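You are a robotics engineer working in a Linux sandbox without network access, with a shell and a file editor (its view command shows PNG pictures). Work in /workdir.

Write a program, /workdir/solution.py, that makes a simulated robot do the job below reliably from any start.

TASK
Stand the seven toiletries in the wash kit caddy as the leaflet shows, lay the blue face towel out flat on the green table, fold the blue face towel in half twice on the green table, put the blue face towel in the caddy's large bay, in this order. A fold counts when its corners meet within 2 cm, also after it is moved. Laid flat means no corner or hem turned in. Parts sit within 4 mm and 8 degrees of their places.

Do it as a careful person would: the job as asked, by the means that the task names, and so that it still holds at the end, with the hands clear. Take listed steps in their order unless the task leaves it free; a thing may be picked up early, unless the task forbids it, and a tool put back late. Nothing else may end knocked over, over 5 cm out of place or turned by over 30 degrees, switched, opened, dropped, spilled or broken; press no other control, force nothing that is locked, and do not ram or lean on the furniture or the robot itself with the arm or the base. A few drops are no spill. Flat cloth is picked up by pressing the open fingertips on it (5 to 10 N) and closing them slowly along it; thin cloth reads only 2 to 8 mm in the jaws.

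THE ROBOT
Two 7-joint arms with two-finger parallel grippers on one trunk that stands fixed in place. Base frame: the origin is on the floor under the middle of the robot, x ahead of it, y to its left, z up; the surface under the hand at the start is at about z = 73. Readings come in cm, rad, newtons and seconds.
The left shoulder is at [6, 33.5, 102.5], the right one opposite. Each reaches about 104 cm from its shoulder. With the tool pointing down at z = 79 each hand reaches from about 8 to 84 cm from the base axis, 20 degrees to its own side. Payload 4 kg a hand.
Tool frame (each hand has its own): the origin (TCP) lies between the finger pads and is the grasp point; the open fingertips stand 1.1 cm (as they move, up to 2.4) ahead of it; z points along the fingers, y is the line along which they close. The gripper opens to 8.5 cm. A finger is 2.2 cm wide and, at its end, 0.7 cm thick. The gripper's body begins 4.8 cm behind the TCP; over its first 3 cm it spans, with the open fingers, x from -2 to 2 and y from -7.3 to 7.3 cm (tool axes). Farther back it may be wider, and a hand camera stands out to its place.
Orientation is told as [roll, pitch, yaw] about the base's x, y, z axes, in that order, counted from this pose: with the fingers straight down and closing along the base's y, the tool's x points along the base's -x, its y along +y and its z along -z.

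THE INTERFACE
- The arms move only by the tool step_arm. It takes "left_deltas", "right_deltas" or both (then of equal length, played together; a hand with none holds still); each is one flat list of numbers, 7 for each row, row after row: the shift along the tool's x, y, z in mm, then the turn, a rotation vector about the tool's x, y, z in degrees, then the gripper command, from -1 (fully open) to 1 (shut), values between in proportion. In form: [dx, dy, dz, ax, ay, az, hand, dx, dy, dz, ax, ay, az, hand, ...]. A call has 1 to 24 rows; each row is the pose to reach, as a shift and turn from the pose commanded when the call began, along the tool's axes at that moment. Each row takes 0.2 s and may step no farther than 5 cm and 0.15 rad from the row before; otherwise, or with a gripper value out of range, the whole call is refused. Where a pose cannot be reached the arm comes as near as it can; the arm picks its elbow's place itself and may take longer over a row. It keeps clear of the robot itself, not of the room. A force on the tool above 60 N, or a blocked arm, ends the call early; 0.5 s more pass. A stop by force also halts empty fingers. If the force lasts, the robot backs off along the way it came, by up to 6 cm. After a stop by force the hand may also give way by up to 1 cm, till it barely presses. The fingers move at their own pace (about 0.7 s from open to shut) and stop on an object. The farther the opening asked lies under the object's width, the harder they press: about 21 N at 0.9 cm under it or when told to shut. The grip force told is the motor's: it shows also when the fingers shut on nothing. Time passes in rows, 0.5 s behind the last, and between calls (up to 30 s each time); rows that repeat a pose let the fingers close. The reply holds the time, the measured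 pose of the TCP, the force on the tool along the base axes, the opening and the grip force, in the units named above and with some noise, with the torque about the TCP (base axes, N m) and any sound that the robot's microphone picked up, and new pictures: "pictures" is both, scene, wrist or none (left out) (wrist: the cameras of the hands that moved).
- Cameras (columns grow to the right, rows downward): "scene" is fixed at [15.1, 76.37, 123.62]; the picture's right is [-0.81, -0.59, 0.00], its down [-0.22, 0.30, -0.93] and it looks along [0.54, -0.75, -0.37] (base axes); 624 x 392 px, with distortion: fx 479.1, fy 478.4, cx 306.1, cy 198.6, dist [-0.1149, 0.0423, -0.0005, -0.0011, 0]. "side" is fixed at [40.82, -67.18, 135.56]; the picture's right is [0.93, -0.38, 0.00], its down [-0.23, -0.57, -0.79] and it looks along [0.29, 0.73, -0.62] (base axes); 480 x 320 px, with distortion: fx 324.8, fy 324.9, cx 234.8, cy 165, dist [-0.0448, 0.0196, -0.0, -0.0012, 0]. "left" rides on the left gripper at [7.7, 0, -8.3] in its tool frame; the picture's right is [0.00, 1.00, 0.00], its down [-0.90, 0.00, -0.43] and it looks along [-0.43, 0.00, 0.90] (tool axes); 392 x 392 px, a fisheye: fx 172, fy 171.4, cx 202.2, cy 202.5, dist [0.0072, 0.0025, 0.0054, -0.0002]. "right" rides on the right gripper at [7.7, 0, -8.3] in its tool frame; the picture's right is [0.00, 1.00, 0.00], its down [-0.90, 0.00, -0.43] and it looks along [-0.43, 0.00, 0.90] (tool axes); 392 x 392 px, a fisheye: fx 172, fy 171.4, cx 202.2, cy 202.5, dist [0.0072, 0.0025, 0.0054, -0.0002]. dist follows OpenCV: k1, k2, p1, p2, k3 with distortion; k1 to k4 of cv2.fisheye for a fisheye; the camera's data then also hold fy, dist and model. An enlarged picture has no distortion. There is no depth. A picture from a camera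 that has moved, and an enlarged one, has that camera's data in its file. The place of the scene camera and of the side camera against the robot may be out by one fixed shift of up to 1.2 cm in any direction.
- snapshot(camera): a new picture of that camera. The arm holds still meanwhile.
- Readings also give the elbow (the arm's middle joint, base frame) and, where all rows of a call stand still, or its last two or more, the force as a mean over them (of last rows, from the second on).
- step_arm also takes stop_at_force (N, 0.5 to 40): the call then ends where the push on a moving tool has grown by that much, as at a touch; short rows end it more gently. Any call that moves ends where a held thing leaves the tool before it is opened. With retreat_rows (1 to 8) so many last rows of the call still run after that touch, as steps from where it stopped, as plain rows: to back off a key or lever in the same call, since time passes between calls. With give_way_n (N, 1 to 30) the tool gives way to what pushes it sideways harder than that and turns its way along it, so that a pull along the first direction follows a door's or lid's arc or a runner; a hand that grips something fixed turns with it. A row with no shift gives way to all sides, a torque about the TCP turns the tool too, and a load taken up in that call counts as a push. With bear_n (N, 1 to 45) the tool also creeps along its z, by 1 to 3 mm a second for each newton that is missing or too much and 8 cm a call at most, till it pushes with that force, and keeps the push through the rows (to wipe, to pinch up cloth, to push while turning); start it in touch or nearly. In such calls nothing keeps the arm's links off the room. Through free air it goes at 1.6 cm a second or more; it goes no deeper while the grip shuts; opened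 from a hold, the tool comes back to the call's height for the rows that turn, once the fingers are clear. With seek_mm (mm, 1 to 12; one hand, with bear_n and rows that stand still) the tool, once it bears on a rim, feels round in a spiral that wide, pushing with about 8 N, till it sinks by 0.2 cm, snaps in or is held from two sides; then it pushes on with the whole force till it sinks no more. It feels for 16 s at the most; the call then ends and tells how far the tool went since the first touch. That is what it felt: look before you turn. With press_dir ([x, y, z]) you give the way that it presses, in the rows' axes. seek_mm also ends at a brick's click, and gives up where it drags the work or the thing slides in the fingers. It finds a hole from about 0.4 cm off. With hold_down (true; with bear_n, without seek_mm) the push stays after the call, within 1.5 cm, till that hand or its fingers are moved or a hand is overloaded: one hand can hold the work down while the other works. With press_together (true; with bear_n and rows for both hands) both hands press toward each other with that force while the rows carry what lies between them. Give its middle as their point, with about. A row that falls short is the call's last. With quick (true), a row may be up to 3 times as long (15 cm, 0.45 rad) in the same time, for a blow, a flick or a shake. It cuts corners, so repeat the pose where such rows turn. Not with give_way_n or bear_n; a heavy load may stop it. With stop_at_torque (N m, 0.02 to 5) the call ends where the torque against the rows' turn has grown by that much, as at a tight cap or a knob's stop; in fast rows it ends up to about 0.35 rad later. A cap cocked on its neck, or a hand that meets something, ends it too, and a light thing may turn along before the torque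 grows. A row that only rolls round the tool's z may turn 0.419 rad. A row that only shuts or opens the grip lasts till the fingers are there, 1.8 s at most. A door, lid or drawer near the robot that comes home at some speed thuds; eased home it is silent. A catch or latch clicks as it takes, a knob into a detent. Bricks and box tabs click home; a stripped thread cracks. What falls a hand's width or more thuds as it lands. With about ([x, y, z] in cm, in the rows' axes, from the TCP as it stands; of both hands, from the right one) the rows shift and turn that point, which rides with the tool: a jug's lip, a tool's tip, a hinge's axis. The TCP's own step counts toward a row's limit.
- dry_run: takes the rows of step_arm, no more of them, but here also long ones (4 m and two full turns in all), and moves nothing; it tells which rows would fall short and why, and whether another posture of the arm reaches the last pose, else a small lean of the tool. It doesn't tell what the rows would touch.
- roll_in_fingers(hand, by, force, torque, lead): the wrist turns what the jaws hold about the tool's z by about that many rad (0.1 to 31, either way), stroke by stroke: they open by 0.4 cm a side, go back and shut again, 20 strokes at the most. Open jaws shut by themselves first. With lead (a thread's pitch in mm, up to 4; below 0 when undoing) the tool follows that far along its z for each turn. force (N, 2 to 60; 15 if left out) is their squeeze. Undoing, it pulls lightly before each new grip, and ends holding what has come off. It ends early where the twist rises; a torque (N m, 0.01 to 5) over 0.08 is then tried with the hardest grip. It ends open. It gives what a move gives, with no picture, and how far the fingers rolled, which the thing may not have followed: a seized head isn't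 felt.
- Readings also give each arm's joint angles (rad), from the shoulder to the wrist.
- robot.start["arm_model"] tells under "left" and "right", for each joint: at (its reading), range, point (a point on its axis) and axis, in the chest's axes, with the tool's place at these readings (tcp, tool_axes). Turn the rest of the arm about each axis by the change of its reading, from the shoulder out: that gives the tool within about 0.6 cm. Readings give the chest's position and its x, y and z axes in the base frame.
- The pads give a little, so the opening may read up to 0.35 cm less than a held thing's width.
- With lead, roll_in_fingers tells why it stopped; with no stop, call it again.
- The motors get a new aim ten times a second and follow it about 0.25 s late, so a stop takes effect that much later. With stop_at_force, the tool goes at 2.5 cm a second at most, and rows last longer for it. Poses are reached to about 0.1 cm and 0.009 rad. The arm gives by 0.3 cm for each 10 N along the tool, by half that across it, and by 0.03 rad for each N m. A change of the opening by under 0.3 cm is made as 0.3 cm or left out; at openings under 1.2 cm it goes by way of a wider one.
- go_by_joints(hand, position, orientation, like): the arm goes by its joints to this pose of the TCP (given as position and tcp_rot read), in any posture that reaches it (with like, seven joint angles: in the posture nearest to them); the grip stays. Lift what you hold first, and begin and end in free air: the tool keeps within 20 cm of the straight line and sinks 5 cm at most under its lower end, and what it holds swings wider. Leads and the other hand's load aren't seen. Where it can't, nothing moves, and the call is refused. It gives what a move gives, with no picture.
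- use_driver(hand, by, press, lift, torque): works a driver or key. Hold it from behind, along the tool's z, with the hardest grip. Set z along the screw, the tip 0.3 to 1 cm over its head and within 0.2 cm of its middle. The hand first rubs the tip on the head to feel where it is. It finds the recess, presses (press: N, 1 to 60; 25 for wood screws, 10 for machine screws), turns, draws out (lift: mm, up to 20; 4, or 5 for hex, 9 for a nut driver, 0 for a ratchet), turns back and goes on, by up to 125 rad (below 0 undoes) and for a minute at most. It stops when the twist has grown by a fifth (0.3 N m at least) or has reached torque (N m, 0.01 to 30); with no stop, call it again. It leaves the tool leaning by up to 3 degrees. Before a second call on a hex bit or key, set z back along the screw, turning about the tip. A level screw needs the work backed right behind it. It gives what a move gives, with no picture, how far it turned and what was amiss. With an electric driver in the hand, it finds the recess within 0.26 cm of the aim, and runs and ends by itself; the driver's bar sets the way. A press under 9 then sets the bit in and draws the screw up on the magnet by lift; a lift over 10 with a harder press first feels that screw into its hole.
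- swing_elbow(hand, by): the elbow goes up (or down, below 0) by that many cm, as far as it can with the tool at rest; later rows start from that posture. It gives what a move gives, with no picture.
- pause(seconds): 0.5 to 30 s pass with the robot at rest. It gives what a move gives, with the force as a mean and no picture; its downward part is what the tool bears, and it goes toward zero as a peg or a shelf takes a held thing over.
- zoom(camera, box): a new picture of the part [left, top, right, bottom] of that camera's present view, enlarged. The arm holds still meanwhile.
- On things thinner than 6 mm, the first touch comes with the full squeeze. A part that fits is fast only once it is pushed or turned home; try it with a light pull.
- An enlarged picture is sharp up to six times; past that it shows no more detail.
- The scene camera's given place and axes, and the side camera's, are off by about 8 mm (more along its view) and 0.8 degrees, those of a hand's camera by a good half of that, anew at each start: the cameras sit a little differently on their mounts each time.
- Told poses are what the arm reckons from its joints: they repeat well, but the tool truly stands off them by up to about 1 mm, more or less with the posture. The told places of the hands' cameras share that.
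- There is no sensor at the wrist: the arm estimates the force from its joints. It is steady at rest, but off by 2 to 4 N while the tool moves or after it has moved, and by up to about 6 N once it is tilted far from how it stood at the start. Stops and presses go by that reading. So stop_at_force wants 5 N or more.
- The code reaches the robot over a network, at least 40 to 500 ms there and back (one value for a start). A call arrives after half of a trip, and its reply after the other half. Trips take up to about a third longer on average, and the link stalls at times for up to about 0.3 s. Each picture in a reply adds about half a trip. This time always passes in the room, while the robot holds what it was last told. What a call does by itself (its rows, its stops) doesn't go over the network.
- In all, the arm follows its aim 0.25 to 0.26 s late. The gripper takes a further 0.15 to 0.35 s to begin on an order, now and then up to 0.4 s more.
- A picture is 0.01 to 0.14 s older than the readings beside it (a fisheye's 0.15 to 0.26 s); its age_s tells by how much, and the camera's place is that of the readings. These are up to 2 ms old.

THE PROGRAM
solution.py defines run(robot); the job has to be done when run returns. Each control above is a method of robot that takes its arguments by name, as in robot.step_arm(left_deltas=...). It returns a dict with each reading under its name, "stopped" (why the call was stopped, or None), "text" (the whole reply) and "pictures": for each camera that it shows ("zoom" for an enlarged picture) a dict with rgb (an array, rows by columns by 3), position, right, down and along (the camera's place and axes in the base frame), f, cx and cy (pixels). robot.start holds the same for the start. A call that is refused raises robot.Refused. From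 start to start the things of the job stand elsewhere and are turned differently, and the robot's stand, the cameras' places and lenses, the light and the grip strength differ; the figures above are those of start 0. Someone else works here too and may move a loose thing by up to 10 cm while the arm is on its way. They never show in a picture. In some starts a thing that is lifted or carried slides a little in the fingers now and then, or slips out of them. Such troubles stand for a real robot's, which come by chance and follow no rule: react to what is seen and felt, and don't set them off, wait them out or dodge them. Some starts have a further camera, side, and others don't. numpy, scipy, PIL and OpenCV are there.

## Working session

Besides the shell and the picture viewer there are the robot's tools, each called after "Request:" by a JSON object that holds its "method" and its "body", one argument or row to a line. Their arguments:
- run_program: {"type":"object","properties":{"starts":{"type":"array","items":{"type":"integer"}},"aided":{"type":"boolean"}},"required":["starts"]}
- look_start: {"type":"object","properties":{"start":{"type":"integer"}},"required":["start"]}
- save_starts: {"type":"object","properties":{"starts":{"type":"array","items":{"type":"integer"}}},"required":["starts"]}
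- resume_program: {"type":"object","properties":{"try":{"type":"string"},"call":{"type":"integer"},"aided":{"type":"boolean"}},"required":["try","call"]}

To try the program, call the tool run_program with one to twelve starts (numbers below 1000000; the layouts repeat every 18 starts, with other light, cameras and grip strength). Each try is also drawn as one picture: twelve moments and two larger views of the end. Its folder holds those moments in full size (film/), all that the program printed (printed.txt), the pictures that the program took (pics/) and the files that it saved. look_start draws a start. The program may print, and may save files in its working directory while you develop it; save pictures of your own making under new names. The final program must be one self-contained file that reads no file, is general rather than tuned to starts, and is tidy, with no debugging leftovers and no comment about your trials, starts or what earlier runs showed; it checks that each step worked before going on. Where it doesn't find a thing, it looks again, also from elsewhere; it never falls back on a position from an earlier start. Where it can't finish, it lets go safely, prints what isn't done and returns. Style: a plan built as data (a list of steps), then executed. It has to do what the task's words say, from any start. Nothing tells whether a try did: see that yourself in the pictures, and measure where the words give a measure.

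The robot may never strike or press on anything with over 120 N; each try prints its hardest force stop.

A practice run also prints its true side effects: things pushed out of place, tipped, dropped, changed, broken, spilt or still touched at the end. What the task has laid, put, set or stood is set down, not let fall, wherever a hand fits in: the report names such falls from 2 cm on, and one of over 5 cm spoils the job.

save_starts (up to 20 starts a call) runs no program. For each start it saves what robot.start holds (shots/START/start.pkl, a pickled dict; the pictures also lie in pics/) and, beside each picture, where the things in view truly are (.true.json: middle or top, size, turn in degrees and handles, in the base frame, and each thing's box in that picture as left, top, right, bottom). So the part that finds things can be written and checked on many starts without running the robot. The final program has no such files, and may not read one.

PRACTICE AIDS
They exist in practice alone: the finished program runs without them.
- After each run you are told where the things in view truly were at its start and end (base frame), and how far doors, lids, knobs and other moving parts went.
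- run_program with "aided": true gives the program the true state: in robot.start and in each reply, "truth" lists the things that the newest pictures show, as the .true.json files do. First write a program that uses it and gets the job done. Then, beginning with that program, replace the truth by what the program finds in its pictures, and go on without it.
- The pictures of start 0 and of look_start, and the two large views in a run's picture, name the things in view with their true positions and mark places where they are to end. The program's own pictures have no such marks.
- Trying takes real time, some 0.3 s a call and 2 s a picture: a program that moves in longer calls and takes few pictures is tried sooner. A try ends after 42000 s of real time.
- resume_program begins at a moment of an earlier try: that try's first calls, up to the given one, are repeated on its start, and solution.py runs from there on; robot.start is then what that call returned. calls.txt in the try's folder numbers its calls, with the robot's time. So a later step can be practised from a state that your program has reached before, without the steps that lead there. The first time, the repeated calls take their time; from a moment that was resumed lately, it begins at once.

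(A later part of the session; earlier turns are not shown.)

```bash
cd /workdir; cat dev/p4_toiletries.py; cat dev/e5.py dev/dbg.py dev/mk.sh dev/lg.sh dev/off.py dev/pk.py
```

```text
# ---------------------------------------------------------------- looking round

PARKED = make_pose((35.0, 52.0), 103.0, 0.9)


class Job:
    """The robot and what it knows of the things."""

    def __init__(self, robot):
        self.body = Body(robot)
        self.left, self.right = (self.body.arms[hand] for hand in HANDS)
        self.toiletries = leaflet()
        self.caddy = Caddy(self.toiletries)
        self.palette = Palette()

    def rise(self, hand, z):
        arm = self.body.arms[hand]
        if arm.pose[2] < z - 0.5:
            self.body.move({hand: arm.in_reach(make_pose(arm.pose, z, arm.pose[5]))}, within=2.0)

    def go(self, hand, pose, near=None, opening=None):
        """Takes an empty hand to a pose high over the table."""
        arm = self.body.arms[hand]
        pose = arm.in_reach(arm.unwound(pose, near))
        self.rise(hand, min(pose[2], TABLE + 20))
        if abs(pose[5] - arm.pose[5]) > 1.7:
            self.rise(hand, TABLE + 22)
            self.body.swing(hand, arm.in_reach(make_pose(pose, max(pose[2], TABLE + 22), pose[5])))
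        self.body.move({hand: pose}, opening)

    def park(self, hand):
        arm = self.body.arms[hand]
        self.rise(hand, PARKED[2] - 6)
        self.body.swing(hand, arm.unwound(PARKED * [1, arm.side, 1, 1, 1, arm.side], near=0.0))

    def others(self, thing=None):
        return [other.hull() for other in self.toiletries if other is not thing and other.foot is not None]

    def view_from(self, place, yaw, points, hand="right"):
        self.go(hand, self.body.camera_over(hand, place, yaw))
        return self.body.look(hand, points)


def find_caddy(job):
    """Finds the caddy, and on it the true mount of the right hand's camera."""
    caddy, body = job.caddy, job.body
    for place in ((50, -22, 116), (44, -42, 114), (48, 4, 114), (36, -16, 118)):
        view = job.view_from(place, -1.0, block([place[0] + 8, place[1], TABLE], [28, 28, 0]))
        caddy.place, score = spot_caddy(caddy, view)
        log('spot',caddy.place,score)  #DBG
        if score < 0.3:
            continue
        views, deck = [], caddy.laid(caddy.edges())[:, 0]
        for offset, height, yaw in (((-7, 16), 40, -1.2), ((-7, -14), 40, -1.2), ((0, 0), 21, -1.2),
                                    ((0, 0), 30, -2.8), ((0, 0), 21, -4.4)):
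            eye = deck.mean(0) + [*offset, height]
            views.append(job.view_from(eye, yaw, np.vstack([deck + 2 * UP, deck - 2 * UP])))
        values, share = fit_outlines(
            lambda p: [(View(view.picture, p[3:]), caddy.laid(caddy.edges(), p[:3])) for view in views],
            np.r_[caddy.place, np.zeros(6)], (1.2, 0.8, 0.6, 0.4, 0.25, 0.15),
            spread=(9, 9, 1, 0.5, 0.5, 0.5, 0.01, 0.01, 0.01))
        log('calib',values[:6],np.degrees(values[6:]),share)  #DBG
        if share > 0.6:
            caddy.place, body.camera_error["right"] = values[:3], values[3:]
            chart = Chart(caddy.place[:2] - 25, caddy.place[:2] + 25, 0.5)
            colours, seen = chart.paint(view, TABLE)
            beside = seen & caddy.covers(chart.xy, 6.0) & ~caddy.covers(chart.xy, 2.5)
            greenish = beside & (colours[..., 1] > 1.1 * colours[..., 0]) & (colours[..., 1] > 0.95 * colours[..., 2])
            job.palette = Palette(np.median(colours[greenish], 0))
            return
    raise Trouble("the caddy was not found")


def follow_caddy(job, view):
    """Refits the caddy in a view of the right hand; tells whether it was there."""
    caddy, arm = job.caddy, job.right
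    gripper = [block([0, 0, -low - 2], [front, half, 2]) @ arm.axes.T + arm.pose[:3]
               for _, front, half, low in gripper_parts(arm.opening)[:3]]
    edges = caddy.edges()
    points = caddy.laid(edges)[:, 0]
    edges = edges[view.shows(view.project(points), 8) & ~view.hides(job.others() + gripper, points)]
    if len(edges) < 6:
        return False
    place, share = fit_outlines(lambda p: [(view, caddy.laid(edges, p))], caddy.place, (0.3, 0.15),
                                spread=(0.1, 0.1, 0.002))
    log('caddy',place-caddy.place,round(share,2),len(edges))  #DBG
    if share > 0.45:
        caddy.place = place
    return share > 0.45


def survey(job, shift=(0.0, 0.0)):
    """Views of the table round the caddy from three places."""
    views = []
    for offset in ((-14, -14), (-19, 4), (-17, 24)):
        place = job.caddy.place[:2] + offset + shift
        place[0] = np.clip(place[0], 36, 54)
        views.append(job.view_from([*place, TABLE + 41], -1.57, block([place[0] + 4, place[1], RIM], [27, 23, 0])))
    return views


def find_toiletries(job, shift=(0.0, 0.0)):
    """Notes the likely places of all toiletries that are not stowed."""
    views = survey(job, shift)
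    chart = Chart(job.caddy.place[:2] - [46, 34], job.caddy.place[:2] + [22, 54], 0.25)
    free = ~job.caddy.covers(chart.xy, 0.5)
    for thing in sorted(job.toiletries, key=lambda thing: thing.colour == "white"):
        if not thing.stowed:
            scores = standing_scores(thing, views, chart, job.palette) * free
            peaks = list(chart.peaks(scores, 3, 4.5))
            log('peaks',thing.name,np.array([[*p,s] for p,s in peaks]).ravel())  #DBG
            thing.likely = [xy for xy, score in peaks if score > max(0.05, 0.3 * peaks[0][1])]
            thing.foot = None
            if thing.likely:
                thing.stand(thing.likely[0])
                free &= np.linalg.norm(chart.xy - thing.likely[0], axis=2) > 2.4


# ---------------------------------------------------------------- standing the toiletries in the caddy

def look_down_on(job, thing, xy, yaw, z=TABLE):
    """Measures a standing thing from straight above; tells whether it is there."""
    eye = [*xy, max(z + thing.height + 17, TABLE + 26)]
    view = job.view_from(eye, yaw, block([*xy, z + thing.height], [4.5, 4.5, 0.5]))
    found = fit_standing(thing, view, job.palette, xy, z)
    if found is not None:
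        thing.stand(found[:2], found[2], z)
    return found is not None


def locate(job, thing):
    for shift in (None, (0, 0), (7, 9), (-6, -9)):
        if shift is not None:
            find_toiletries(job, shift)
        if any(look_down_on(job, thing, xy, job.right.pose[5]) for xy in thing.likely):
            thing.likely = [thing.foot[:2]]
            return
    raise Trouble(f"the {thing.name} was not found")


def gripper_parts(opening):
    """Fingers, knuckles, body and camera: from and to along the tool's x, half width, lowest point."""
    return [(-1.1, 1.1, opening / 2 + 1.3, -2.4), (-1.7, 1.7, opening / 2 + 3.3, 1.7),
            (-2.0, 2.0, max(7.0, opening / 2 + 4.0), 3.5), (2.0, 10.5, 3.0, 6.5)]


def room_for(poses, parts, bodies):
    """The least gap between the parts, at any of the poses or above them, and the bodies."""
    points, gap = np.vstack([np.zeros((1, 3)), *bodies]), 9.0
    for pose in poses:
        x, y, z = ((points - pose[:3]) @ axes_of(pose)).T
        for back, front, half, low in parts:
            beyond = np.maximum([np.maximum(back - x, x - front), np.abs(y) - half, low + z], 0)
            gap = min(gap, np.sqrt((beyond ** 2).sum(0).min()))
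    return gap


def plan_grip(job, thing):
    """The grip with the most room at both ends: its pose, the width held, and the yaw at the socket."""
    arm, caddy, others = job.right, job.caddy, job.others(thing)
    own_yaw = angle_of(thing.axes[:, 0])
    if thing.round:
        ways = [(yaw, thing.size[0], -1.5 * np.pi, 0.0) for yaw in np.arange(-np.pi, np.pi, 0.13)]
    else:
        ways = [(own_yaw + np.pi * k + turn, thing.size[side], end, 0.35 * side)
                for k in (0, 1) for side, turn, end in ((0, np.pi / 2, 0.0), (1, 0.0, -1.5 * np.pi))]
    grips = []
    for yaw, width, end_yaw, cost in ways:
        end_yaw += caddy.place[2]
        for depth in (2.7, 2.0) if thing.round else (2.7, 1.7, 0.7, -0.2):
            pose = arm.unwound(make_pose(thing.foot, thing.foot[2] + thing.height - depth, yaw), end_yaw, slack=0.0)
            pose = arm.in_reach(pose, level=True)
            lean = turned([0, 0, end_yaw - pose[5]])[:2, :2] @ pose[3:5]
            end = make_pose(caddy.at(thing.socket), FLOOR + thing.height - depth, end_yaw, lean)
            room = min(room_for([pose], gripper_parts(width + 1.0), others),
                       1.5 * room_for([end], gripper_parts(width + 0.7), others))
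            in_sight = room_for([pose], [(2.0, 6.0, 0.5, -1.0)], others) > 0.5
            merit = (min(room, 0.9) + 0.1 * min(room, 2) + 0.1 * depth + 0.15 * in_sight - cost
                     - 0.07 * abs(pose[5] - end_yaw) - 2 * np.linalg.norm(lean))
            if room > 0.1 and arm.stretch(pose) == 0:
                grips.append((merit, pose, width, end_yaw))
    if not grips:
        raise Trouble(f"there is no room to take the {thing.name}")
    log('grip',thing.name,max(grips, key=lambda grip: grip[0]))  #DBG
    return max(grips, key=lambda grip: grip[0])[1:]


def settle(job, pose, within=0.04):
    """Nudges the right hand till a point 5 cm beyond its fingers is at its place."""
    arm = job.right
    for _ in range(4):
        miss = arm.pose[:3] + 5 * arm.axes[:, 2] - pose[:3] - 5 * axes_of(pose)[:, 2]
        if np.linalg.norm(miss[:2]) < within and job.body.miss("right", pose) < 0.25:
            break
        job.body.follow({"right": pose}, rows=2)


def pick(job, thing):
    """Grips a standing toiletry; returns the hold and the yaw for its socket."""
    body, arm = job.body, job.right
    pose, width, end_yaw = plan_grip(job, thing)
    if abs(pose[5] - arm.pose[5]) > 0.7:
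        job.go("right", body.camera_over("right", [*thing.foot[:2], body.camera("right").place[2]], pose[5]), pose[5])
        if not look_down_on(job, thing, thing.foot[:2], pose[5], thing.foot[2]):
            raise Trouble(f"the {thing.name} has moved")
        pose, width, end_yaw = plan_grip(job, thing)
    hover = raised(pose, thing.foot[2] + thing.height + 3.2 - pose[2])
    body.move({"right": [arm.in_reach(raised(hover, 4.0)), arm.in_reach(hover)]}, width + 1.0)
    view = body.look("right", block(thing.foot + UP * (thing.height - 1), [3.2, 3.2, 2.0]))
    if not shows_colours(thing, view, job.palette, thing.foot, angle_of(thing.axes[:, 0])):
        raise Trouble(f"the {thing.name} has moved")
    body.follow({"right": pose}, step=0.5, stop_at_force=10)
    if body.miss("right", pose) > 0.6:
        raise Trouble(f"the fingers did not get round the {thing.name}")
    settle(job, pose, 0.06)
    body.grip(["right"], width - 0.6, rows=3)
    if not width - 0.4 < arm.opening < width + 0.3:
        raise Trouble(f"the {thing.name} is not in the fingers")
    return Hold(job, thing, width), end_yaw


class Hold:
    """A toiletry in the right hand: its foot and axes in the tool's axes, and the print on its face."""

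    def __init__(self, job, thing, width):
        self.job, self.arm, self.thing, self.width = job, job.right, thing, width
        self.taken_from, self.pattern = thing.foot, None
        view = self.picture()
        if self.in_sight(view):
            thing.foot = fit_gripped(thing, view)
        self.foot, self.axes = (thing.foot - self.arm.pose[:3]) @ self.arm.axes, self.arm.axes.T @ thing.axes
        self.face = (self.face_in(view) - self.arm.pose[:3]) @ self.arm.axes
        log('gripped',self.foot,self.in_sight(view))  #DBG
        self.check(view)

    def picture(self, also=()):
        thing = self.thing
        return self.job.body.look("right", [*(thing.hull() + (thing.hull() - thing.hull().mean(0)) * 0.25), *also])

    def face_in(self, view):
        thing = self.thing
        return thing.face((view.place - thing.foot) @ thing.axes) @ thing.axes.T + thing.foot

    def in_sight(self, view):
        nearer = [hull for hull in self.job.others(self.thing) if (hull.mean(0) - self.thing.foot) @ self.arm.axes[:, 0] > 1]
        return view.hides(nearer, self.face_in(view)).mean() < 0.15

    def carry_along(self):
        """Brings the thing's noted place up to date with the hand's."""
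        self.thing.foot, self.thing.axes = self.arm.pose[:3] + self.arm.axes @ self.foot, self.arm.axes @ self.axes
        if self.arm.opening < self.width - 0.4:
            raise Trouble(f"the {self.thing.name} slipped out of the fingers")
        return self.thing.foot

    def check(self, view):
        """Notes how far the thing has slid along the pads since its print was first seen."""
        def slid(points, slides):
            turns = turned(np.multiply.outer(slides[..., 2], [0.0, 1.0, 0.0]))
            return points @ np.swapaxes(turns, -1, -2) + (slides[..., :2] @ np.eye(3)[[0, 2]])[..., None, :]

        def seen(points):
            return print_of(view, points @ self.arm.axes.T + self.arm.pose[:3])

        if not self.in_sight(view):
            return
        if self.pattern is None:
            self.pattern = seen(self.face)
            return
        best = np.zeros(3)
        for steps, counts, skip in (((0.12, 0.12, 0.03), (9, 12, 4), 4), ((0.04, 0.04, 0.008), (4, 4, 4), 2),
                                    ((0.015, 0.015, 0.003), (3, 3, 3), 2)):
            slides, pattern = best + lattice(steps, counts), unit(self.pattern[::skip])
            scores = seen(slid(self.face[::skip], slides)) @ pattern
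            best = slides[np.argmax(scores - np.abs(slides) @ [0.08, 0.08, 0.8])]
        log('slide',best*[1,1,57.3],round(scores.max(),2),round(seen(self.face[::skip]) @ pattern,2))  #DBG
        if scores.max() > max(0.5, seen(self.face[::skip]) @ pattern + 0.2):
            self.foot, self.face = slid(self.foot[None], best)[0], slid(self.face, best)
            self.axes = turned([0.0, best[2], 0.0]) @ self.axes
            self.carry_along()
            log('SLID',self.foot)  #DBG

    def pose_for(self, foot, yaw):
        """The tool's pose that stands the thing upright at a place, with the fingers closing as at this yaw."""
        up = self.axes[:, 2]
        across = unit(np.array([0.0, 1.0, 0.0]) - up[1] * up)
        axes = turned([0.0, 0.0, yaw]) @ np.array([np.cross(across, up), across, up])
        return pose_of(foot - axes @ self.foot, axes, yaw)

    def move(self, poses, step=2.0):
        stopped = self.job.body.follow({"right": poses}, step=step)
        self.carry_along()
        if stopped or self.job.body.miss("right", np.atleast_2d(poses)[-1]) > 1.0:
            raise Trouble(stopped or f"the {self.thing.name} could not be carried")

    def lower(self, by, step, force):
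        """Lowers the thing till it bears on something; returns the height of its foot."""
        self.job.body.follow({"right": raised(self.arm.pose, -by)}, step=step, stop_at_force=force)
        return self.carry_along()[2]

    def carry(self, xy, yaw):
        """Carries the thing, no higher than is needed, to stand above a place."""
        others = self.job.others(self.thing)
        radius = np.linalg.norm(self.thing.size[:2]) / 2 if not self.thing.round else self.width / 2
        half = min(radius, self.thing.size[:2].sum() / 2 - self.width / 2) + abs(self.foot[0])
        parts = gripper_parts(self.width) + [(-half, half, self.width / 2, -self.foot[2])]
        here = self.carry_along()
        detours = sorted(((here[:2] + xy) / 2 + shift for shift in lattice((4.0, 4.0), (4, 4))),
                         key=lambda via: np.linalg.norm(via - here[:2]) + np.linalg.norm(via - xy))
        detours = [via for via in detours if (via > np.minimum(here[:2], xy) - 0.1).all() and via[0] < max(here[0], xy[0]) + 4]
        for z in TABLE + np.array([4.3, 8.6, 10.2, 12.0]):
            start, end = raised(self.arm.pose, max(z - here[2], 0.0)), self.pose_for(np.append(xy, z), yaw)
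            need = 0.8 * min(1.2, room_for([start, end], parts, others))
            for via in detours[:25]:
                middle = np.append(via, (start + end)[2:] / 2)
                way = [*np.linspace(start, middle, 16), *np.linspace(middle, end, 16)]
                if all(room_for([pose], parts, others) > need for pose in way):
                    log('carry',z,via)  #DBG
                    return self.move([start, middle, end])
        raise Trouble(f"there is no way for the {self.thing.name}")

    def release(self):
        body, arm = self.job.body, self.arm
        body.grip(["right"], self.width + 0.7, rows=2)
        body.move({"right": arm.in_reach(raised(arm.pose, 6.5), level=True)}, step=1.5)


def insert(job, hold, yaw):
    thing, caddy = hold.thing, job.caddy
    hold.carry(caddy.at(thing.socket)[:2], yaw)
    for gap in (1.9, 0.6):
        pose = hold.pose_for(caddy.at(thing.socket, RIM + gap), yaw)
        hold.move(pose, step=1.0)
        settle(job, pose, 0.1)
        view = hold.picture(block(caddy.at(thing.socket), [5.5, 5.5, 0]))
        hold.carry_along()
        hold.check(view)
        if not follow_caddy(job, view):
            raise Trouble("the caddy has moved")
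    settle(job, hold.pose_for(caddy.at(thing.socket, RIM + 0.3), yaw), 0.03)
    if hold.lower(1.0, 0.15, 7) > RIM - 0.4:
        log('SEEK',thing.foot-caddy.at(thing.socket),job.right.force)  #DBG
        job.body.follow({"right": job.right.pose}, rows=4, bear_n=10, seek_mm=4)
    log('entered',hold.carry_along()-caddy.at(thing.socket),job.right.force)  #DBG
    if hold.lower(hold.carry_along()[2] - FLOOR + 0.1, 0.3, 9) > FLOOR + 0.9:
        raise Trouble(f"the {thing.name} did not go into its socket")
    hold.release()


def is_stowed(job, thing):
    socket = job.caddy.at(thing.socket)[:2]
    thing.stowed = (look_down_on(job, thing, socket, job.right.pose[5], FLOOR)
                    and np.linalg.norm(thing.foot[:2] - socket) < 0.4)
    log('stowed',thing.name,thing.stowed,job.caddy.own(thing.foot)-thing.socket)  #DBG
    return thing.stowed


def stand_in_caddy(job, thing):
    locate(job, thing)
    insert(job, *pick(job, thing))
    if not is_stowed(job, thing):
        raise Trouble(f"the {thing.name} does not stand in its socket")


def run(robot):
    job=Job(robot); job.park('left'); find_caddy(job); bad=[]
    for thing in job.toiletries:
        for k in range(2):
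            try:
                stand_in_caddy(job,thing); break
            except Trouble as t:
                log('TROUBLE',t); bad.append(str(t)[:40]); job.body.look('right',block(job.right.pose[:3]-3*UP,[9,9,4]))
                if job.right.asked<job.right.opening-.1:
                    job.body.follow({'right':raised(job.right.pose,-9)},step=.4,stop_at_force=7)
                job.body.grip(['right'],job.right.opening+.8,2); thing.likely=[]
                if is_stowed(job,thing): break
    print(sum(t.stowed for t in job.toiletries),bad)


# ================= development wrapper =================
import builtins as _b, pickle as _pk, time as _tm, traceback as _tb, sys as _sys, os as _os
np.set_printoptions(precision=2, suppress=True, linewidth=220)
_LOG = open('log.txt', 'w'); TRUTH = {}; _PICS = []; _T0 = _tm.time(); _ST = {'t': 0, 'n': 0}
def log(*a): _b.print(*a, file=_LOG, flush=True)
def _stack():
    return '<'.join(f.name for f in _tb.extract_stack()[::-1] if f.filename.endswith('solution.py') and f.name not in ('<genexpr>','look','view_from','stand_in_caddy','_stack','call','play','follow','move','run','_run','_wrapped','<lambda>'))[:60]
class _Proxy:
    def __init__(s, r):
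        s._r = r; s.Refused = r.Refused; s.start = dict(r.start); s._note(r.start, 'start')
        if 'arm_model' not in s.start: log('no arm model in start')
    def _note(s, r, name):
        for t in r.get('truth') or []: TRUTH[t['name']] = t
        if 't' in r: _ST['t'] = r['t']
        if 'left_position' in r: _ST['read'] = {k: v for k, v in r.items() if k.startswith(('left_', 'right_'))}
        for c, p in (r.get('pictures') or {}).items():
            q = dict(p); q['rgb'] = cv2.imencode('.png', p['rgb'][..., ::-1])[1].tobytes()
            with open('pics.pkl', 'ab') as f: _pk.dump(dict(n=_ST['n'], t=_ST['t'], cam=_ST.get('cam', c) if c == 'zoom' else c, kind=c, by=_stack(), pic=q, truth=dict(TRUTH), read=_ST.get('read'), err={k: v.copy() for k, v in _ST.get('err', {}).items()}), f)
    def __getattr__(s, name):
        def call(**k):
            _ST['n'] += 1; _ST['cam'] = k.get('camera')
            try: r = getattr(s._r, name)(**k)
            except s._r.Refused as e:
                _ST['n'] -= 1; log(f'  REFUSED {name} {_stack()}: {e}'); raise
            s._note(r, name); o = ''
            hs = [h for h in HANDS if h + '_deltas' in k or k.get('hand') == h]
            for h in hs:
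                if h + '_position' in r: o += f" {h[0].upper()}{np.array(r[h+'_position'])}{np.degrees(r[h+'_tcp_rot']).round().astype(int)} F{np.round(r[h+'_contact_force']).astype(int)} w{r[h+'_grip_width']} g{r[h+'_grip_force']:.0f} q{np.round(r[h+'_joint angles'],1)}"
            if name != 'pause': log(f"#{_ST['n']} {_ST['t']:.0f}s {name[:4]} {_stack()}{o}" + (f" STOP {r['stopped'][:90]}" if r.get('stopped') else '') + ''.join(f' SOUND {v}' for kk, v in r.items() if 'sound' in kk or 'heard' in kk))
            return r
        return call
_init = Body.__init__
def _binit(s, r): _init(s, r); _ST['err'] = s.camera_error
Body.__init__ = _binit
def print(*a): log('PRINT', *a); _b.print(*a)
_run = run
def run(robot):
    try: _run(_Proxy(robot))
    except Exception: log(_tb.format_exc()); _b.print(_tb.format_exc()[-300:])
    log('wall', round(_tm.time() - _T0), 'sim', _ST['t'], 'cpu', round(_tm.process_time()))
#!/bin/bash
cd /workdir; cat "$@" > solution.py; python3 -m py_compile solution.py; date
#!/bin/bash
# lg.sh run from to [width]: compact log
awk -v a=$2 -v b=$3 '/^#/{n=substr($1,2)+0} n>=a&&n<=b' runs/$1*/log.txt | sed -E 's/ q\[[^]]*\]//g; s/ +/ /g; s/\[ /[/g; s/np.float64//g; s/array//g; s/<stand_in_caddy//' | cut -c1-${4:-170}
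from pk import *
import pickle,time,glob,os
src=''.join(open('/workdir/dev/'+f).read() for f in sorted(os.listdir('/workdir/dev')) if f[0]=='p' and f[1].isdigit())
exec(src)
LOGGED=[]
def log(*a): LOGGED.append(a)
import pickle,glob,cv2,numpy as np
np.set_printoptions(precision=2,suppress=True,linewidth=200)
def load(run):
    out=[]
    with open(glob.glob(f'/workdir/runs/{run}')[0]+'/pics.pkl','rb') as f:
        while True:
            try: d=pickle.load(f)
            except EOFError: break
            d['pic']['rgb']=cv2.imdecode(np.frombuffer(d['pic']['rgb'],np.uint8),1)[...,::-1].copy(); out.append(d)
    return out
def tile(ims,cols,W=None,path='/workdir/dev/a.png'):
    ims=[np.clip(i,0,255).astype(np.uint8) for i in ims]; ims=[i if i.ndim==3 else np.dstack([i]*3) for i in ims]
    if W: ims=[cv2.resize(i,(W,int(i.shape[0]*W/i.shape[1])),interpolation=cv2.INTER_AREA) for i in ims]
    H=max(i.shape[0] for i in ims); W=max(i.shape[1] for i in ims); o=np.zeros((-(-len(ims)//cols)*H,cols*W,3),np.uint8)
    for k,i in enumerate(ims): o[k//cols*H:k//cols*H+i.shape[0],k%cols*W:k%cols*W+i.shape[1]]=i
    cv2.imwrite(path,o[...,::-1])
def label(im,t):
    im=np.ascontiguousarray(np.clip(im,0,255).astype(np.uint8)); cv2.putText(im,str(t),(3,14),0,.5,(255,255,0),1); return im
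```

```bash
cd /workdir; ls runs; for s in 109 112 113 116 118; do echo == $s; grep -n -B4 -A1 "TROUBLE" runs/009_start$s*/log.txt | sed -E 's/ q\[[^]]*\]//g; s/ +/ /g' | cut -c1-150 | head -24; done
```

```text
002_start1
003_start1
004_start1
004_start14
004_start17
004_start5
006_start1
006_start14
006_start17
006_start19
006_start32
006_start35
006_start37
006_start50
006_start53
006_start55
006_start68
006_start71
007_start0
007_start14
007_start6
007_start7
007_start9
008_start0
008_start15
008_start3
008_start6
008_start7
008_start9
009_start108
009_start109
009_start110
009_start112
009_start113
009_start115
009_start116
009_start118
009_start122
009_start123
== 109
301-grip toothpaste box (np.float64(1.0386569777125456), array([ 39.08, -33.32, 83.7 , 0. , 0. , -1.58]), np.float64(3.0), np.float64(0.03238868832157
302-#242 350s step pick R[ 39.15 -33.35 86.76][ 0 0 -90] F[ 2 1 -2] w4.0 g0
303-#244 351s zoom pick
304-colours 0.18 0.81
305:TROUBLE the toothpaste box has moved
306-#245 351s zoom 
--
325-grip toothpaste box (np.float64(1.0385486812030749), array([ 39.05, -33.31, 83.7 , 0. , 0. , -1.58]), np.float64(3.0), np.float64(0.03238868832157
326-#264 376s step pick R[ 39.02 -33.35 86.73][ 0 0 -90] F[1 2 0] w4.0 g0
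327-#266 377s zoom pick
328-colours 0.18 0.84
329:TROUBLE the toothpaste box has moved
330-#267 377s zoom 
== 112
242-grip talc box (np.float64(1.484913316796552), array([45.95, 1.61, 77.9 , 0. , 0. , -0.55]), np.float64(3.8), np.float64(-0.05246053945969126))
243-#195 299s step pick R[45.96 1.59 83.84][ 0 0 -32] F[-2 1 0] w4.66 g0
244-#197 300s zoom pick
245-colours 0.6 0.04
246:TROUBLE the talc box has moved
247-#198 300s zoom 
--
273-grip talc box (np.float64(1.4847588813419936), array([45.93, 1.58, 77.9 , 0. , 0. , -0.56]), np.float64(3.8), np.float64(-0.05246053945969126))
274-#221 330s step pick R[45.88 1.57 83.74][ 0 0 -32] F[-2 -4 2] w4.81 g0
275-#223 331s zoom pick
276-colours 0.57 0.04
277:TROUBLE the talc box has moved
278-#224 331s zoom 
--
296-grip toothpaste box (np.float64(1.1586057708996722), array([ 41.84, -38.81, 80.8 , 0. , 0. , -1.62]), np.float64(3.0), np.float64(-0.0524605394596
297-#238 349s step pick R[ 41.92 -38.72 86.75][ 0 0 -93] F[-1 -1 3] w4.0 g0
298-#240 351s zoom pick
299-colours 0.0 0.7
300:TROUBLE the toothpaste box has moved
301-#241 351s zoom 
--
321-grip toothpaste box (np.float64(1.1584524461891075), array([ 41.84, -38.81, 80.8 , 0. , 0. , -1.63]), np.float64(3.0), np.float64(-0.0524605394596
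322-#260 374s step pick R[ 41.86 -38.74 86.78][ 0 0 -93] F[-1 0 2] w4.0 g0
323-#262 375s zoom pick
== 113
294-grip toothpaste box (np.float64(1.0518282769389313), array([ 35.95, -16.21, 83.7 , 0. , 0. , -1.41]), np.float64(3.0), np.float64(-0.0032356919424
295-#234 343s step pick R[ 36.02 -16.12 86.69][ 0 0 -81] F[1 1 1] w4.05 g0
296-#236 344s zoom pick
297-colours 0.08 0.81
298:TROUBLE the toothpaste box has moved
299-#237 344s zoom 
--
317-grip toothpaste box (np.float64(1.0521879294005563), array([ 35.94, -16.2 , 83.7 , 0. , 0. , -1.4 ]), np.float64(3.0), np.float64(-0.0032356919424
318-#255 367s step pick R[ 35.97 -16.32 86.64][ 0 0 -80] F[0 3 1] w4.05 g0
319-#257 368s zoom pick
320-colours 0.09 0.83
321:TROUBLE the toothpaste box has moved
322-#258 368s zoom 
== 116
292-grip toothpaste box (np.float64(1.0413716447232786), array([ 33.78, -24.34, 83.7 , 0. , 0. , -1.56]), np.float64(3.0), np.float64(-0.0545075398328
293-#232 328s step pick R[ 33.7 -24.29 86.61][ 0 0 -89] F[1 1 1] w4.0 g0
294-#234 329s zoom pick
295-colours 0.3 0.8
296:TROUBLE the toothpaste box has moved
297-#235 329s zoom 
--
317-grip toothpaste box (np.float64(1.0415248520987603), array([ 33.8 , -24.35, 83.7 , 0. , 0. , -1.56]), np.float64(3.0), np.float64(-0.0545075398328
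318-#254 352s step pick R[ 33.84 -24.24 86.76][ 0 0 -89] F[-1 3 2] w4.0 g0
319-#256 354s zoom pick
320-colours 0.32 0.81
321:TROUBLE the toothpaste box has moved
322-#257 354s zoom 
== 118
277-grip toothpaste box (np.float64(1.1229034906768096), array([ 34.18, -14.06, 83.7 , 0. , 0. , -0.31]), np.float64(3.0), np.float64(-0.0102523160754
278-#224 344s step pick R[ 34.09 -14.04 86.73][ 0 0 -18] F[ 0 0 -1] w4.03 g0
279-#226 345s zoom pick
280-colours 0.45 0.93
281:TROUBLE the toothpaste box has moved
282-#227 345s zoom 
--
307-grip toothpaste box (np.float64(1.1226857358623035), array([ 34.15, -14.05, 83.7 , 0. , 0. , -0.31]), np.float64(3.0), np.float64(-0.0102523160754
308-#250 380s step pick R[ 34.23 -14.04 86.69][ 0 0 -18] F[ 0 -2 -2] w4.03 g0
309-#252 382s zoom pick
310-colours 0.46 0.92
311:TROUBLE the toothpaste box has moved
312-#253 382s zoom 
```

```bash
cd /workdir; dev/lg.sh 009_start115 18 60 150; cat dev/lib0.py dev/e3.py
```

```text
#18 30s step go<find_caddy R[41.81 -14.81 88.01][0 0 108] F[0 -1 0] w8.53 g0
#20 31s zoom find_caddy
calib [53.24 -22.07 -0. -0.05 -0. 0.37] [0.23 -0.14 -0.04] 0.9444058373870744
#21 35s step rise<go<survey<find_toiletries<locate R[41.83 -14.82 93. ][0 0 108] F[1 0 1] w8.53 g0
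#22 36s step rise<go<survey<find_toiletries<locate R[41.8 -14.86 95.03][0 0 108] F[0 0 -1] w8.53 g0
#23 47s go_b swing<go<survey<find_toiletries<locate R[39.17 -43.78 105.55][0 0 -90] F[0 0 0] w8.53 g0
#24 48s step go<survey<find_toiletries<locate R[39.25 -43.76 105.51][0 0 -90] F[0 1 -1] w8.53 g0
#26 49s zoom survey<find_toiletries<locate
#27 52s step go<survey<find_toiletries<locate R[35.85 -25.84 105.58][0 0 -90] F[0 -1 0] w8.53 g0
#29 53s zoom survey<find_toiletries<locate
#30 55s step go<survey<find_toiletries<locate R[36.25 -5.71 105.54][0 0 -90] F[-1 0 0] w8.53 g0
#32 56s zoom survey<find_toiletries<locate
peaks shampoo bottle [48.99 -36.32 0.25 74.99 -14.82 0.02 31.74 -43.82 0.02]
peaks cologne bottle [32.74 -12.32 0.38 74.99 -1.32 0.08 70.74 0.18 0.02]
peaks mouthwash bottle [27.99 -31.32 0.3 40.24 2.93 0.02 44.49 6.68 0.02]
peaks lotion bottle [35.49 -37.32 0.27 35.24 -44.07 0.01 74.99 -19.57 0.01]
peaks soap box [33.99 -29.82 0.79 72.99 -1.82 0.3 72.99 -15.07 0.25]
peaks toothpaste box [33.49 -18.82 0.65 34.99 -23.07 0.08 38.99 -45.57 0.07]
peaks talc box [33.24 6.93 0.7 73.49 0.43 0.45 69.74 -37.32 0.42]
#33 62s step go<look_down_on<locate R[49.02 -43.93 90.61][0 0 -90] F[-1 1 0] w8.53 g0
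#35 63s zoom look_down_on<locate
fit_standing shampoo bottle [49.17 -36.33 -0. ] 1.0
colours 1.0 0.48
grip shampoo bottle ((1.517807522340505), ([49.17, -36.33, 79.1 , 0. , 0. , -4.74]), (2.8), (-4.713456851348026))
#36 65s step rise<go<pick R[49. -44.06 94.89][0 0 -90] F[-1 1 0] w8.53 g0
#37 75s go_b swing<go<pick R[49.43 -28.65 94.97][0 0 88] F[1 0 0] w8.53 g0
#38 76s step go<pick R[49.53 -28.56 90.32][0 0 88] F[-1 0 1] w8.53 g0
#39 77s step go<look_down_on<pick R[49.51 -28.66 90.52][0 -1 88] F[0 0 0] w8.53 g0
#41 78s zoom look_down_on<pick
fit_standing shampoo bottle [49.12 -36.27 0. ] 1.0
colours 1.0 0.39
grip shampoo bottle ((1.517807522340505), ([49.12, -36.27, 79.1 , 0. , 0. , -4.74]), (2.8), (-4.713456851348026))
#42 80s step pick R[49.14 -36.34 85.03][0 0 88] F[1 1 0] w3.84 g0
#44 82s zoom pick
colours 1.0 0.56
#45 85s step pick R[49.13 -36.21 79.01][0 0 88] F[0 0 0] w3.84 g0
#46 86s step settle<pick R[49.19 -36.33 79.15][0 0 88] F[0 1 0] w3.84 g0
#47 87s step settle<pick R[49.08 -36.27 79.15][0 0 88] F[0 0 0] w3.84 g0
#48 89s step grip<pick R[49.08 -36.27 79.13][0 0 88] F[0 0 0] w2.76 g38
#50 90s zoom picture<__init__<pick
gripped [-0.02 0.02 6.13] True
carry 77.3 [47.7 -25.86]
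#51 95s step carry<insert R[46.36 -15.5 83.35][0 0 90] F[0 0 0] w2.76 g40
#52 96s step insert R[46.38 -15.45 83.45][0 0 90] F[1 0 0] w2.76 g40
#54 97s zoom picture<insert
slide [0.14 0. 2.81] 0.22 -0.01
caddy [0.01 0.08 0. ] 0.77 84
#55 99s step insert R[46.35 -15.44 82.13][0 0 90] F[0 -1 2] w2.76 g39
#57 100s zoom picture<insert
slide [-0.05 0.2 0. ] 0.1 0.04
caddy [-0.02 0.03 -0. ] 0.73 73
#58 102s step settle<insert R[46.35 -15.29 81.85][0 0 90] F[0 0 2] w2.76 g39
#59 103s step settle<insert R[46.37 -15.42 81.8 ][0 0 90] F[-1 -1 1] w2.76 g40
#60 105s step lower<insert R[46.38 -15.42 80.86][0 0 90] F[0 0 2] w2.76 g40
entered [0.01 -0.03 -0.67] [0.5 -0.2 1.5]
import numpy as np, cv2, time, pickle
from scipy.spatial.transform import Rotation as Rot
np.set_printoptions(precision=2, suppress=True, linewidth=200)
R0=np.diag([-1.,1.,-1.])
def R_of(p): return (Rot.from_rotvec([p[3],p[4],0])*Rot.from_rotvec([0,0,p[5]])).as_matrix()@R0
def P(x,y,z,yaw=0,tx=0,ty=0): return np.array([x,y,z,np.radians(tx),np.radians(ty),np.radians(yaw)],float)
def gcmd(w): return float(np.clip(1-2*w/8.5,-1,1))
class Bot:
    def __init__(s,robot):
        s.r=robot; s.pose={}; s.R={}; s.grip={}; s.last=robot.start; s.truth={}
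        for h in('left','right'):
            q7=robot.start[h+'_joint angles'][6]
            guess=(q7-2.4)*(1 if h=='right' else -1)
            s.pose[h]=np.array([0,0,0,0,0,guess]); 
            w=robot.start[h+'_grip_width']; s.grip[h]=w if robot.start[h+'_grip_force']<5 else 0
        s.take(robot.start)
    def take(s,r,expect={}):
        for t in r.get('truth',[]) or []: s.truth[t['name']]=t
        if 'left_position' not in r and 'right_position' not in r: return r
        s.last={**s.last,**r}
        for h in('left','right'):
            if h+'_position' not in r: continue
            R=Rot.from_euler('xyz',r[h+'_tcp_rot']).as_matrix(); s.R[h]=R@R0
            z=R[:,2]; ax=np.cross([0,0,1],z); n=np.linalg.norm(ax); tv=ax/n*np.arctan2(n,z[2]) if n>1e-9 else np.zeros(3)
            Y=Rot.from_rotvec(-tv).as_matrix()@R; yaw=np.arctan2(Y[1,0],Y[0,0])
            ref=expect.get(h,s.pose[h])[5]; yaw+=2*np.pi*np.round((ref-yaw)/(2*np.pi))
            s.pose[h]=np.array([*r[h+'_position'],tv[0],tv[1],yaw])
        return r
    def rows(s,paths,**kw):
        """paths: hand -> array n x 7 (pose, width)"""
        n=len(next(iter(paths.values()))); i=0
        while i<n:
            m=min(24,n-i); args={}
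            for h,pa in paths.items():
                while m>1 and abs(pa[i+m-1][5]-s.pose[h][5])>2.9: m-=1
            for h,pa in paths.items():
                out=[]
                for p in pa[i:i+m]:
                    d=s.R[h].T@(p[:3]-s.pose[h][:3])*10
                    a=Rot.from_matrix(s.R[h].T@R_of(p)).as_rotvec(degrees=True)
                    out+=[*map(float,d),*map(float,a),gcmd(p[6])]
                args[h+'_deltas']=out; s.grip[h]=pa[i+m-1][6]
            r=s.take(s.r.step_arm(**args,**kw),{h:pa[i+m-1] for h,pa in paths.items()})
            if r['stopped']: print('  stopped:',r['stopped']); return r
            i+=m
        return r
    def go(s,left=None,right=None,w=None,step=4.0,n=None,**kw):
        """straight legs through waypoints"""
        tg={h:np.atleast_2d(v) for h,v in(('left',left),('right',right)) if v is not None}
        cur={h:np.r_[s.pose[h],s.grip[h]] for h in tg}; paths={h:[] for h in tg}
        for k in range(len(next(iter(tg.values())))):
            nx={h:(tg[h][k] if len(tg[h][k])==7 else np.r_[tg[h][k],s.grip[h] if w is None else w]) for h in tg}
            m=n or max(1,*[int(np.ceil(max(np.linalg.norm(nx[h][:3]-cur[h][:3])/step,np.linalg.norm(nx[h][3:6]-cur[h][3:6])/0.14))) for h in tg])
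            for h in tg: paths[h]+=[cur[h]+(nx[h]-cur[h])*(j+1)/m for j in range(m)]
            cur=nx
        return s.rows({h:np.array(p) for h,p in paths.items()},**kw)
    def show(s,tag=''):
        L=s.last
        print(f"[{tag}] t={L['t']}",*[f"\n    {h[0]} {s.pose[h][:3]} {np.degrees(s.pose[h][3:])} F{np.array(L[h+'_contact_force'])} w{L[h+'_grip_width']} g{L[h+'_grip_force']} q{np.array(L[h+'_joint angles'])}" for h in('left','right')])
    def towel(s,tag=''):
        t=s.truth.get('blue face towel')
        if t:
            c=np.array(t['own_corners']); print(f'  towel[{tag}]',t['own_corners'],'open',t['lies_open'],'top',t['top_z'],'sides',np.linalg.norm(c-np.roll(c,-1,0),axis=1))
    def proj(s,pic,X):
        d=np.atleast_2d(X)-pic['position']; x=d@pic['right']; y=d@pic['down']; z=d@pic['along']
        if pic.get('model')=='fisheye':
            r=np.hypot(x,y)+1e-9; th=np.arctan2(r,z); k=pic['dist']; t2=th*th
            td=th*(1+t2*(k[0]+t2*(k[1]+t2*(k[2]+t2*k[3])))); a,b=td*x/r,td*y/r
        else:
            a,b=x/z,y/z
            if pic.get('model')=='radial':
                k=pic['dist']; r2=a*a+b*b; g=1+k[0]*r2+k[1]*r2*r2; a,b=a*g,b*g
        return np.c_[pic['f']*a+pic['cx'],pic.get('fy',pic['f'])*b+pic['cy']]
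    def cam(s,c):
        if not hasattr(s,'cams'): s.cams=dict(s.r.start['pictures'])
        if c not in s.cams: s.cams[c]=s.take(s.r.snapshot(camera=c))['pictures'][c]
        p=dict(s.cams[c])
        if c in('left','right'):
            R=s.R[c]; p['position']=s.pose[c][:3]+R@[7.72,0,-8.35]; p['right']=R@[0,1,0]; p['down']=R@[-.902,0,-.432]; p['along']=R@[-.432,0,.902]
        return p
    def peek(s,c,X,rad):
        p=s.cam(c); X=np.array(X,float); u=s.proj(p,X)[0]; hw=rad/np.linalg.norm(X-p['position'])*p['f']
        H,W=p['rgb'].shape[:2]
        box=[int(max(0,u[0]-hw)),int(max(0,u[1]-hw)),int(min(W,u[0]+hw)),int(min(H,u[1]+hw))]
        try: return s.take(s.r.zoom(camera=c,box=box))['pictures']['zoom']
        except s.r.Refused as e: print('zoom refused',box,e)
SH={'left':np.array([6,33.5,102.5]),'right':np.array([6,-33.5,102.5])}
def tip(w): return float(np.interp(w,[0,2,4,5,6,8.5],[2.42,2.42,2.27,2.12,1.9,1.1]))
def azim(h,p): return np.arctan2(p[1]-SH[h][1],p[0]-SH[h][0])
def init_yaw(b):
    for h,sg in(('left',-1),('right',1)):
        want=azim(h,b.pose[h])+sg*(b.last[h+'_joint angles'][6]-np.pi)
        b.pose[h][5]+=2*np.pi*np.round((want-b.pose[h][5])/(2*np.pi))
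def wrap(b,h,p,ref=None,m=0.35):
    p=np.array(p,float); sg=1 if h=='right' else -1; ref=b.pose[h][5] if ref is None else ref
    c=[p[5]+2*np.pi*k for k in range(-3,4) if abs(np.pi+sg*(p[5]+2*np.pi*k-azim(h,p)))<=np.pi+m]
    p[5]=min(c,key=lambda y:abs(y-ref)); return p
def reach(h,p,level=False,D=71.0):
    p=np.array(p,float); az=azim(h,p); u=np.array([np.cos(az),np.sin(az)])
    if level:
        x=np.array([np.cos(p[5]),np.sin(p[5])]); u=x*np.sign(x@u)
    base=p[3:5].copy()
    for a in np.radians(np.arange(0,40,1.)):
        p[3:5]=base+np.array([u[1],-u[0]])*a
        if np.linalg.norm(p[:3]-31*R_of(p)[:,2]-SH[h])<=D: break
    return p
def pinch(b,tg,w=4.5,n=6,force=7,gap=.7):
    """tg: hand -> pose (z ignored)"""
    def at(p,dz):
        p=p.copy(); z=R_of(p)[:,2]; p[2]=73+dz+1.1*np.sqrt(1-z[2]**2); p[:3]-=z*tip(w); return p
    b.go(**{h:[at(p,6),at(p,gap+1),at(p,gap)] for h,p in tg.items()},w=w)
    r=b.go(**{h:b.pose[h] for h in tg},w=w,n=2,bear_n=force); b.show('borne')
    r=b.go(**{h:b.pose[h] for h in tg},w=0,n=n,bear_n=force); b.show('pinched')
def tipat(p,w=0):
    p=np.array(p,float); p[:3]-=R_of(p)[:,2]*tip(w); return p
def turn(b,**tg):
    """spin about z first where the turn is long"""
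    d={h:p[5]-b.pose[h][5] for h,p in tg.items()}
    if max(map(abs,d.values()))>1.2:
        n=int(np.ceil(max(map(abs,d.values()))/0.4))
        b.go(**{h:np.r_[b.pose[h][:5],p[5]] for h,p in tg.items()},n=n)
T0=time.time()
def wall(tag): print(f'== {tag} wall {time.time()-T0:.0f}')
import builtins
LOG=open('log.txt','w')
def print(*a,**k): builtins.print(*a,file=LOG,flush=True)
def say(*a): builtins.print(*a); print(*a)
def lean(c,a): return np.array([c[1],-c[0]])*a
def press_pinch(b,tg,w=5,n=8,force=7,h=.5,shift={}):
    """tg: hand -> pose of the tips' middle"""
    def at(p,dz):
        p=p.copy(); R=R_of(p); p[2]=73+dz+1.1*abs(R[2,0]); d=abs(R[2,1])
        p[2]+=max((w/2+.7)*d,h-w/2*d); p[:3]-=R[:,2]*tip(w); return p
    b.go(**{k:[at(p,6),at(p,1.2),at(p,.2)] for k,p in tg.items()},w=w)
    kw={}
    b.go(**{k:b.pose[k] for k in tg},w=w,n=3,bear_n=force); b.show('borne')
    b.go(**{k:b.pose[k]+np.r_[shift.get(k,[0,0]),0,0,0,0] for k in tg},w=0,n=n,bear_n=force); b.show('pinched')
def scoop(b,k,inner,c,yaw,h,w0=6,w1=1.6,low=.05):
    """inner finger rests at `inner` on a stack h high; the outer one sweeps along the table"""
    def at(w,dz=0,wcmd=None):
        a=np.arcsin(min(.75,h/(w+.7))); p=np.r_[inner,73+low+h+dz,lean(c,a),yaw]
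        R=R_of(p); y=R[:,1]*np.sign(R[:2,1]@c); p[:3]-=y*w/2+R[:,2]*tip(w)
        return np.r_[p,w if wcmd is None else wcmd]
    b.go(**{k:[at(w0,6),at(w0,1),at(w0,.5),at(w0)]}); b.show('borne')
    b.go(**{k:[at(w) for w in np.linspace(w0,w1,14)]+[at(w1,0,0)]*2},n=1); b.show('pinched')
KEYS=[17.05,3.41,15.9,32.59,32.19,28.42,-4.72,36.17,-0.74,-4.09,13.46,5.49]
def unit(v): v=np.array(v,float)[:2]; return v/np.linalg.norm(v)
def deg(v): return np.degrees(np.arctan2(v[1],v[0]))
def C(b): return np.array(b.truth['blue face towel']['own_corners'])
def views(b,X,rad):
    b.peek('scene',X,rad); b.peek('side',X,rad)
def letgo(b,hs,w=3.5):
    b.go(**{h:b.pose[h] for h in hs},w=w,n=2)
    b.go(**{h:b.pose[h]+[0,0,5,0,0,0] for h in hs},step=1.5)
def report(b,tag):
    c=C(b); say(tag,'t',b.last['t'],'top',b.truth['blue face towel']['top_z'],'c2',c[2],'d0',c[0]-c[2],'d1',c[1]-c[2],'d3',c[3]-c[2])
def flatten(b,xn,cy):
    c=C(b); cr,cl=c[2],c[3]
    e=unit(cl-cr); f=np.array([e[1],-e[0]]); yaw=deg(f)
    tg={'left':P(*(cl[:2]-1.7*f-1.5*e),73,yaw),'right':P(*(cr[:2]-1.6*f+2.1*e),73,yaw)}
    tg={h:reach(h,wrap(b,h,p,ref=0),True) for h,p in tg.items()}
    turn(b,**tg); press_pinch(b,tg); say('corner grips',b.last['left_grip_width'],b.last['right_grip_width'])
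    half=12.5
    def both(x,z): return {h:tipat(reach(h,P(x,cy+s*half,z,0))) for h,s in(('left',1),('right',-1))}
    def path(pts,**kw):
        ps=[both(*p) for p in pts]; return b.go(**{h:[p[h] for p in ps] for h in('left','right')},**kw)
    b.go(**{h:b.pose[h]+[-2,0,8,0,0,0] for h in tg},step=2.5)
    path([(xn+4,104),(xn+1,104)],step=3)
    path([(xn+1,101),(xn+8,94),(xn+22,80),(xn+25,75),(xn+27,73.6)],step=2.2); b.show('laid')
    letgo(b,tg)
def arc(h,p0,p1,H,n=16,upto=None):
    out=[]
    for u in np.linspace(0,1,n+1)[1:upto]:
        p=p0+(p1-p0)*u; p[2]+=H*max(0,np.sin(np.pi*u))**.8
        out.append(tipat(reach(h,p)))
    return out
def fold1(b,hold):
    c=C(b); far=c[[3,2]]; near=c[[0,1]]
    e=unit(near[0]-near[1]); f=np.array([e[1],-e[0]]); yaw=deg(f); tg={};end={}
    for i,(h,s) in enumerate((('left',1),('right',-1))):
        tg[h]=reach(h,wrap(b,h,P(*(near[i,:2]+1.2*f-s*1.8*e),73,yaw-90*s)),True)
    turn(b,**tg); press_pinch(b,tg,w=4.5,shift={h:f*1.8*hold for h in tg}); say('fold1 grips',b.last['left_grip_width'],b.last['right_grip_width'])
    b.peek('left',b.pose['left'][:3],6); report(b,'pinched1')
    def ends():
        c=C(b); far=c[[3,2]]; m=far.mean(0)[:2]; e=unit(far[0]-far[1]); f=np.array([e[1],-e[0]]); half=np.linalg.norm(tg['left'][:2]-tg['right'][:2])/2
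        return {h:np.r_[m-1.6*f+s*half*e,74.1,0,0,tg[h][5]] for h,s in(('left',1),('right',-1))}
    for h in tg: tg[h][:2]=b.pose[h][:2]; tg[h][2]=73.4
    end=ends(); b.go(**{h:arc(h,tg[h],end[h],11.5,upto=-2) for h in tg})
    b.peek('left',b.pose['left'][:3],8); report(b,'above1')
    end=ends(); b.go(**{h:tipat(reach(h,end[h])) for h in tg},step=1.5); b.show('folded')
    b.peek('left',b.pose['left'][:3],6); report(b,'held1')
    letgo(b,tg)
def run(robot):
    b=Bot(robot); init_yaw(b); b.show('start'); b.towel()
    tx,ty=b.truth['green table']['top'][:2]
    k=int(np.argmin(abs(np.array(KEYS)-robot.start['pictures']['scene']['position'][0])))
    v2=(k+k//4)%3; v3=k%4; hold=(k//2)%2; say('variant hold',hold,'fold2',v2,'carry',v3)
    cy=ty-17; xn=tx-24
    flatten(b,xn,cy)
    b.go(left=P(xn+20,cy+8,95,0),right=P(xn+15,cy-18,95,0)); b.peek('left',[xn+12,cy,73],18); report(b,'flat')
    fold1(b,hold)
    hs=dict(left=P(xn+26,cy+5,95,0),right=np.r_[xn+5,cy-40,98,0,0,b.pose['right'][5]]); hs['left']=reach('left',hs['left'])
    b.go(left=b.pose['left']+[0,0,12,0,0,0],right=b.pose['right']+[0,0,12,0,0,0])
    turn(b,left=hs['left'],right=wrap(b,'right',P(60,-20,90,0),ref=0)); hs['right'][5]=b.pose['right'][5]; b.go(**hs)
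    b.peek('left',[xn+19,cy,73],16); report(b,'FOLD1'); wall('fold1')
    c=C(b); e=unit(c[3]-c[2]); f=np.array([e[1],-e[0]]); yaw=np.radians(deg(f))
    L=(c[0,:2]+c[3,:2])/2-6.6*f
    if v2<2:
        p=reach('left',np.r_[L-1.4*e,73,lean(-e,np.radians(10*v2)),yaw],True); press_pinch(b,{'left':p},w=5,h=1.1,shift={'left':-e*1.5})
    else: scoop(b,'left',L-3.7*e,-e,yaw,h=.7,w0=5,w1=1)
    say('fold2 grip',b.last['left_grip_width']); b.peek('left',b.pose['left'][:3],8); views(b,b.pose['left'][:3],9)
    p0=b.pose['left'].copy(); p0[:3]+=R_of(p0)[:,2]*2.4
    def end():
        c=C(b); return np.r_[(c[1,:2]+c[2,:2])/2-6.6*f+2.0*e,75,0,0,yaw]
    b.go(left=arc('left',p0,end(),11.5,upto=-2)); b.peek('left',b.pose['left'][:3],9); report(b,'above2')
    b.go(left=tipat(reach('left',end())),step=1.5); b.show('folded2'); views(b,b.pose['left'][:3]+[0,4,-2],11); report(b,'held2')
    letgo(b,['left'],4.5)
    c=C(b); M=c[2,:2]-6.6*f+6.6*e
    b.go(left=reach('left',np.r_[M+[7,0],92,0,0,0])); b.peek('left',[*M,74],12); report(b,'FOLD2'); wall('fold2')
    b.go(left=P(50,30,95),right=P(55,cy-20,95))
    c=C(b); Rt=c[:,:2].mean(0)-6.6*f; Sp=Rt+13.6*e
    if v3==0: press_pinch(b,{'right':reach('right',np.r_[Rt+1.6*e,73,lean(e,np.radians(17)),yaw],True)},w=6,h=1.9,shift={'right':e*1.5})
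    if v3==1: scoop(b,'right',Rt+4.3*e,e,yaw,h=1.5)
    if v3==2: scoop(b,'right',Sp-4.3*e,-e,yaw,h=1.5)
    if v3==3: press_pinch(b,{'right':reach('right',np.r_[Sp-2*e,73,0,0,yaw],True)},w=7,h=2.0,force=10)
    say('carry grip',b.last['right_grip_width']); b.peek('right',b.pose['right'][:3],8); views(b,b.pose['right'][:3],9); report(b,'pinched3')
    s=1 if v3<2 else -1
    p0=b.pose['right'].copy(); p0[:3]+=R_of(p0)[:,2]*2.4
    bay=b.truth["caddy's large bay"]; B=np.array(bay['top'][:2]); by=np.radians(bay['yaw']+90); be=np.array([-np.sin(by),np.cos(by)])
    T=lambda xy,z,a=0:tipat(reach('right',np.r_[xy,z,lean(be*s,np.radians(a)),by]))
    b.go(right=[T(p0[:2]+s*e*4,80,20),T(p0[:2]+s*e*8,91)],step=1.8); views(b,b.pose['right'][:3]-[0,0,8],12); report(b,'hang3')
    b.go(right=[T(B+s*be*6,91),T(B+s*be*6,87),T(B+s*be*1,82,10),T(B-s*be*3.5,78,20),T(B-s*be*5,75.2,20)],step=1.8); b.show('in bay'); views(b,[*B,76],12)
    letgo(b,['right'],4.5)
    b.go(right=reach('right',np.r_[B+[5,0],95,0,0,0])); b.peek('right',[*B,74],13); report(b,'BAY'); wall('bay')
```

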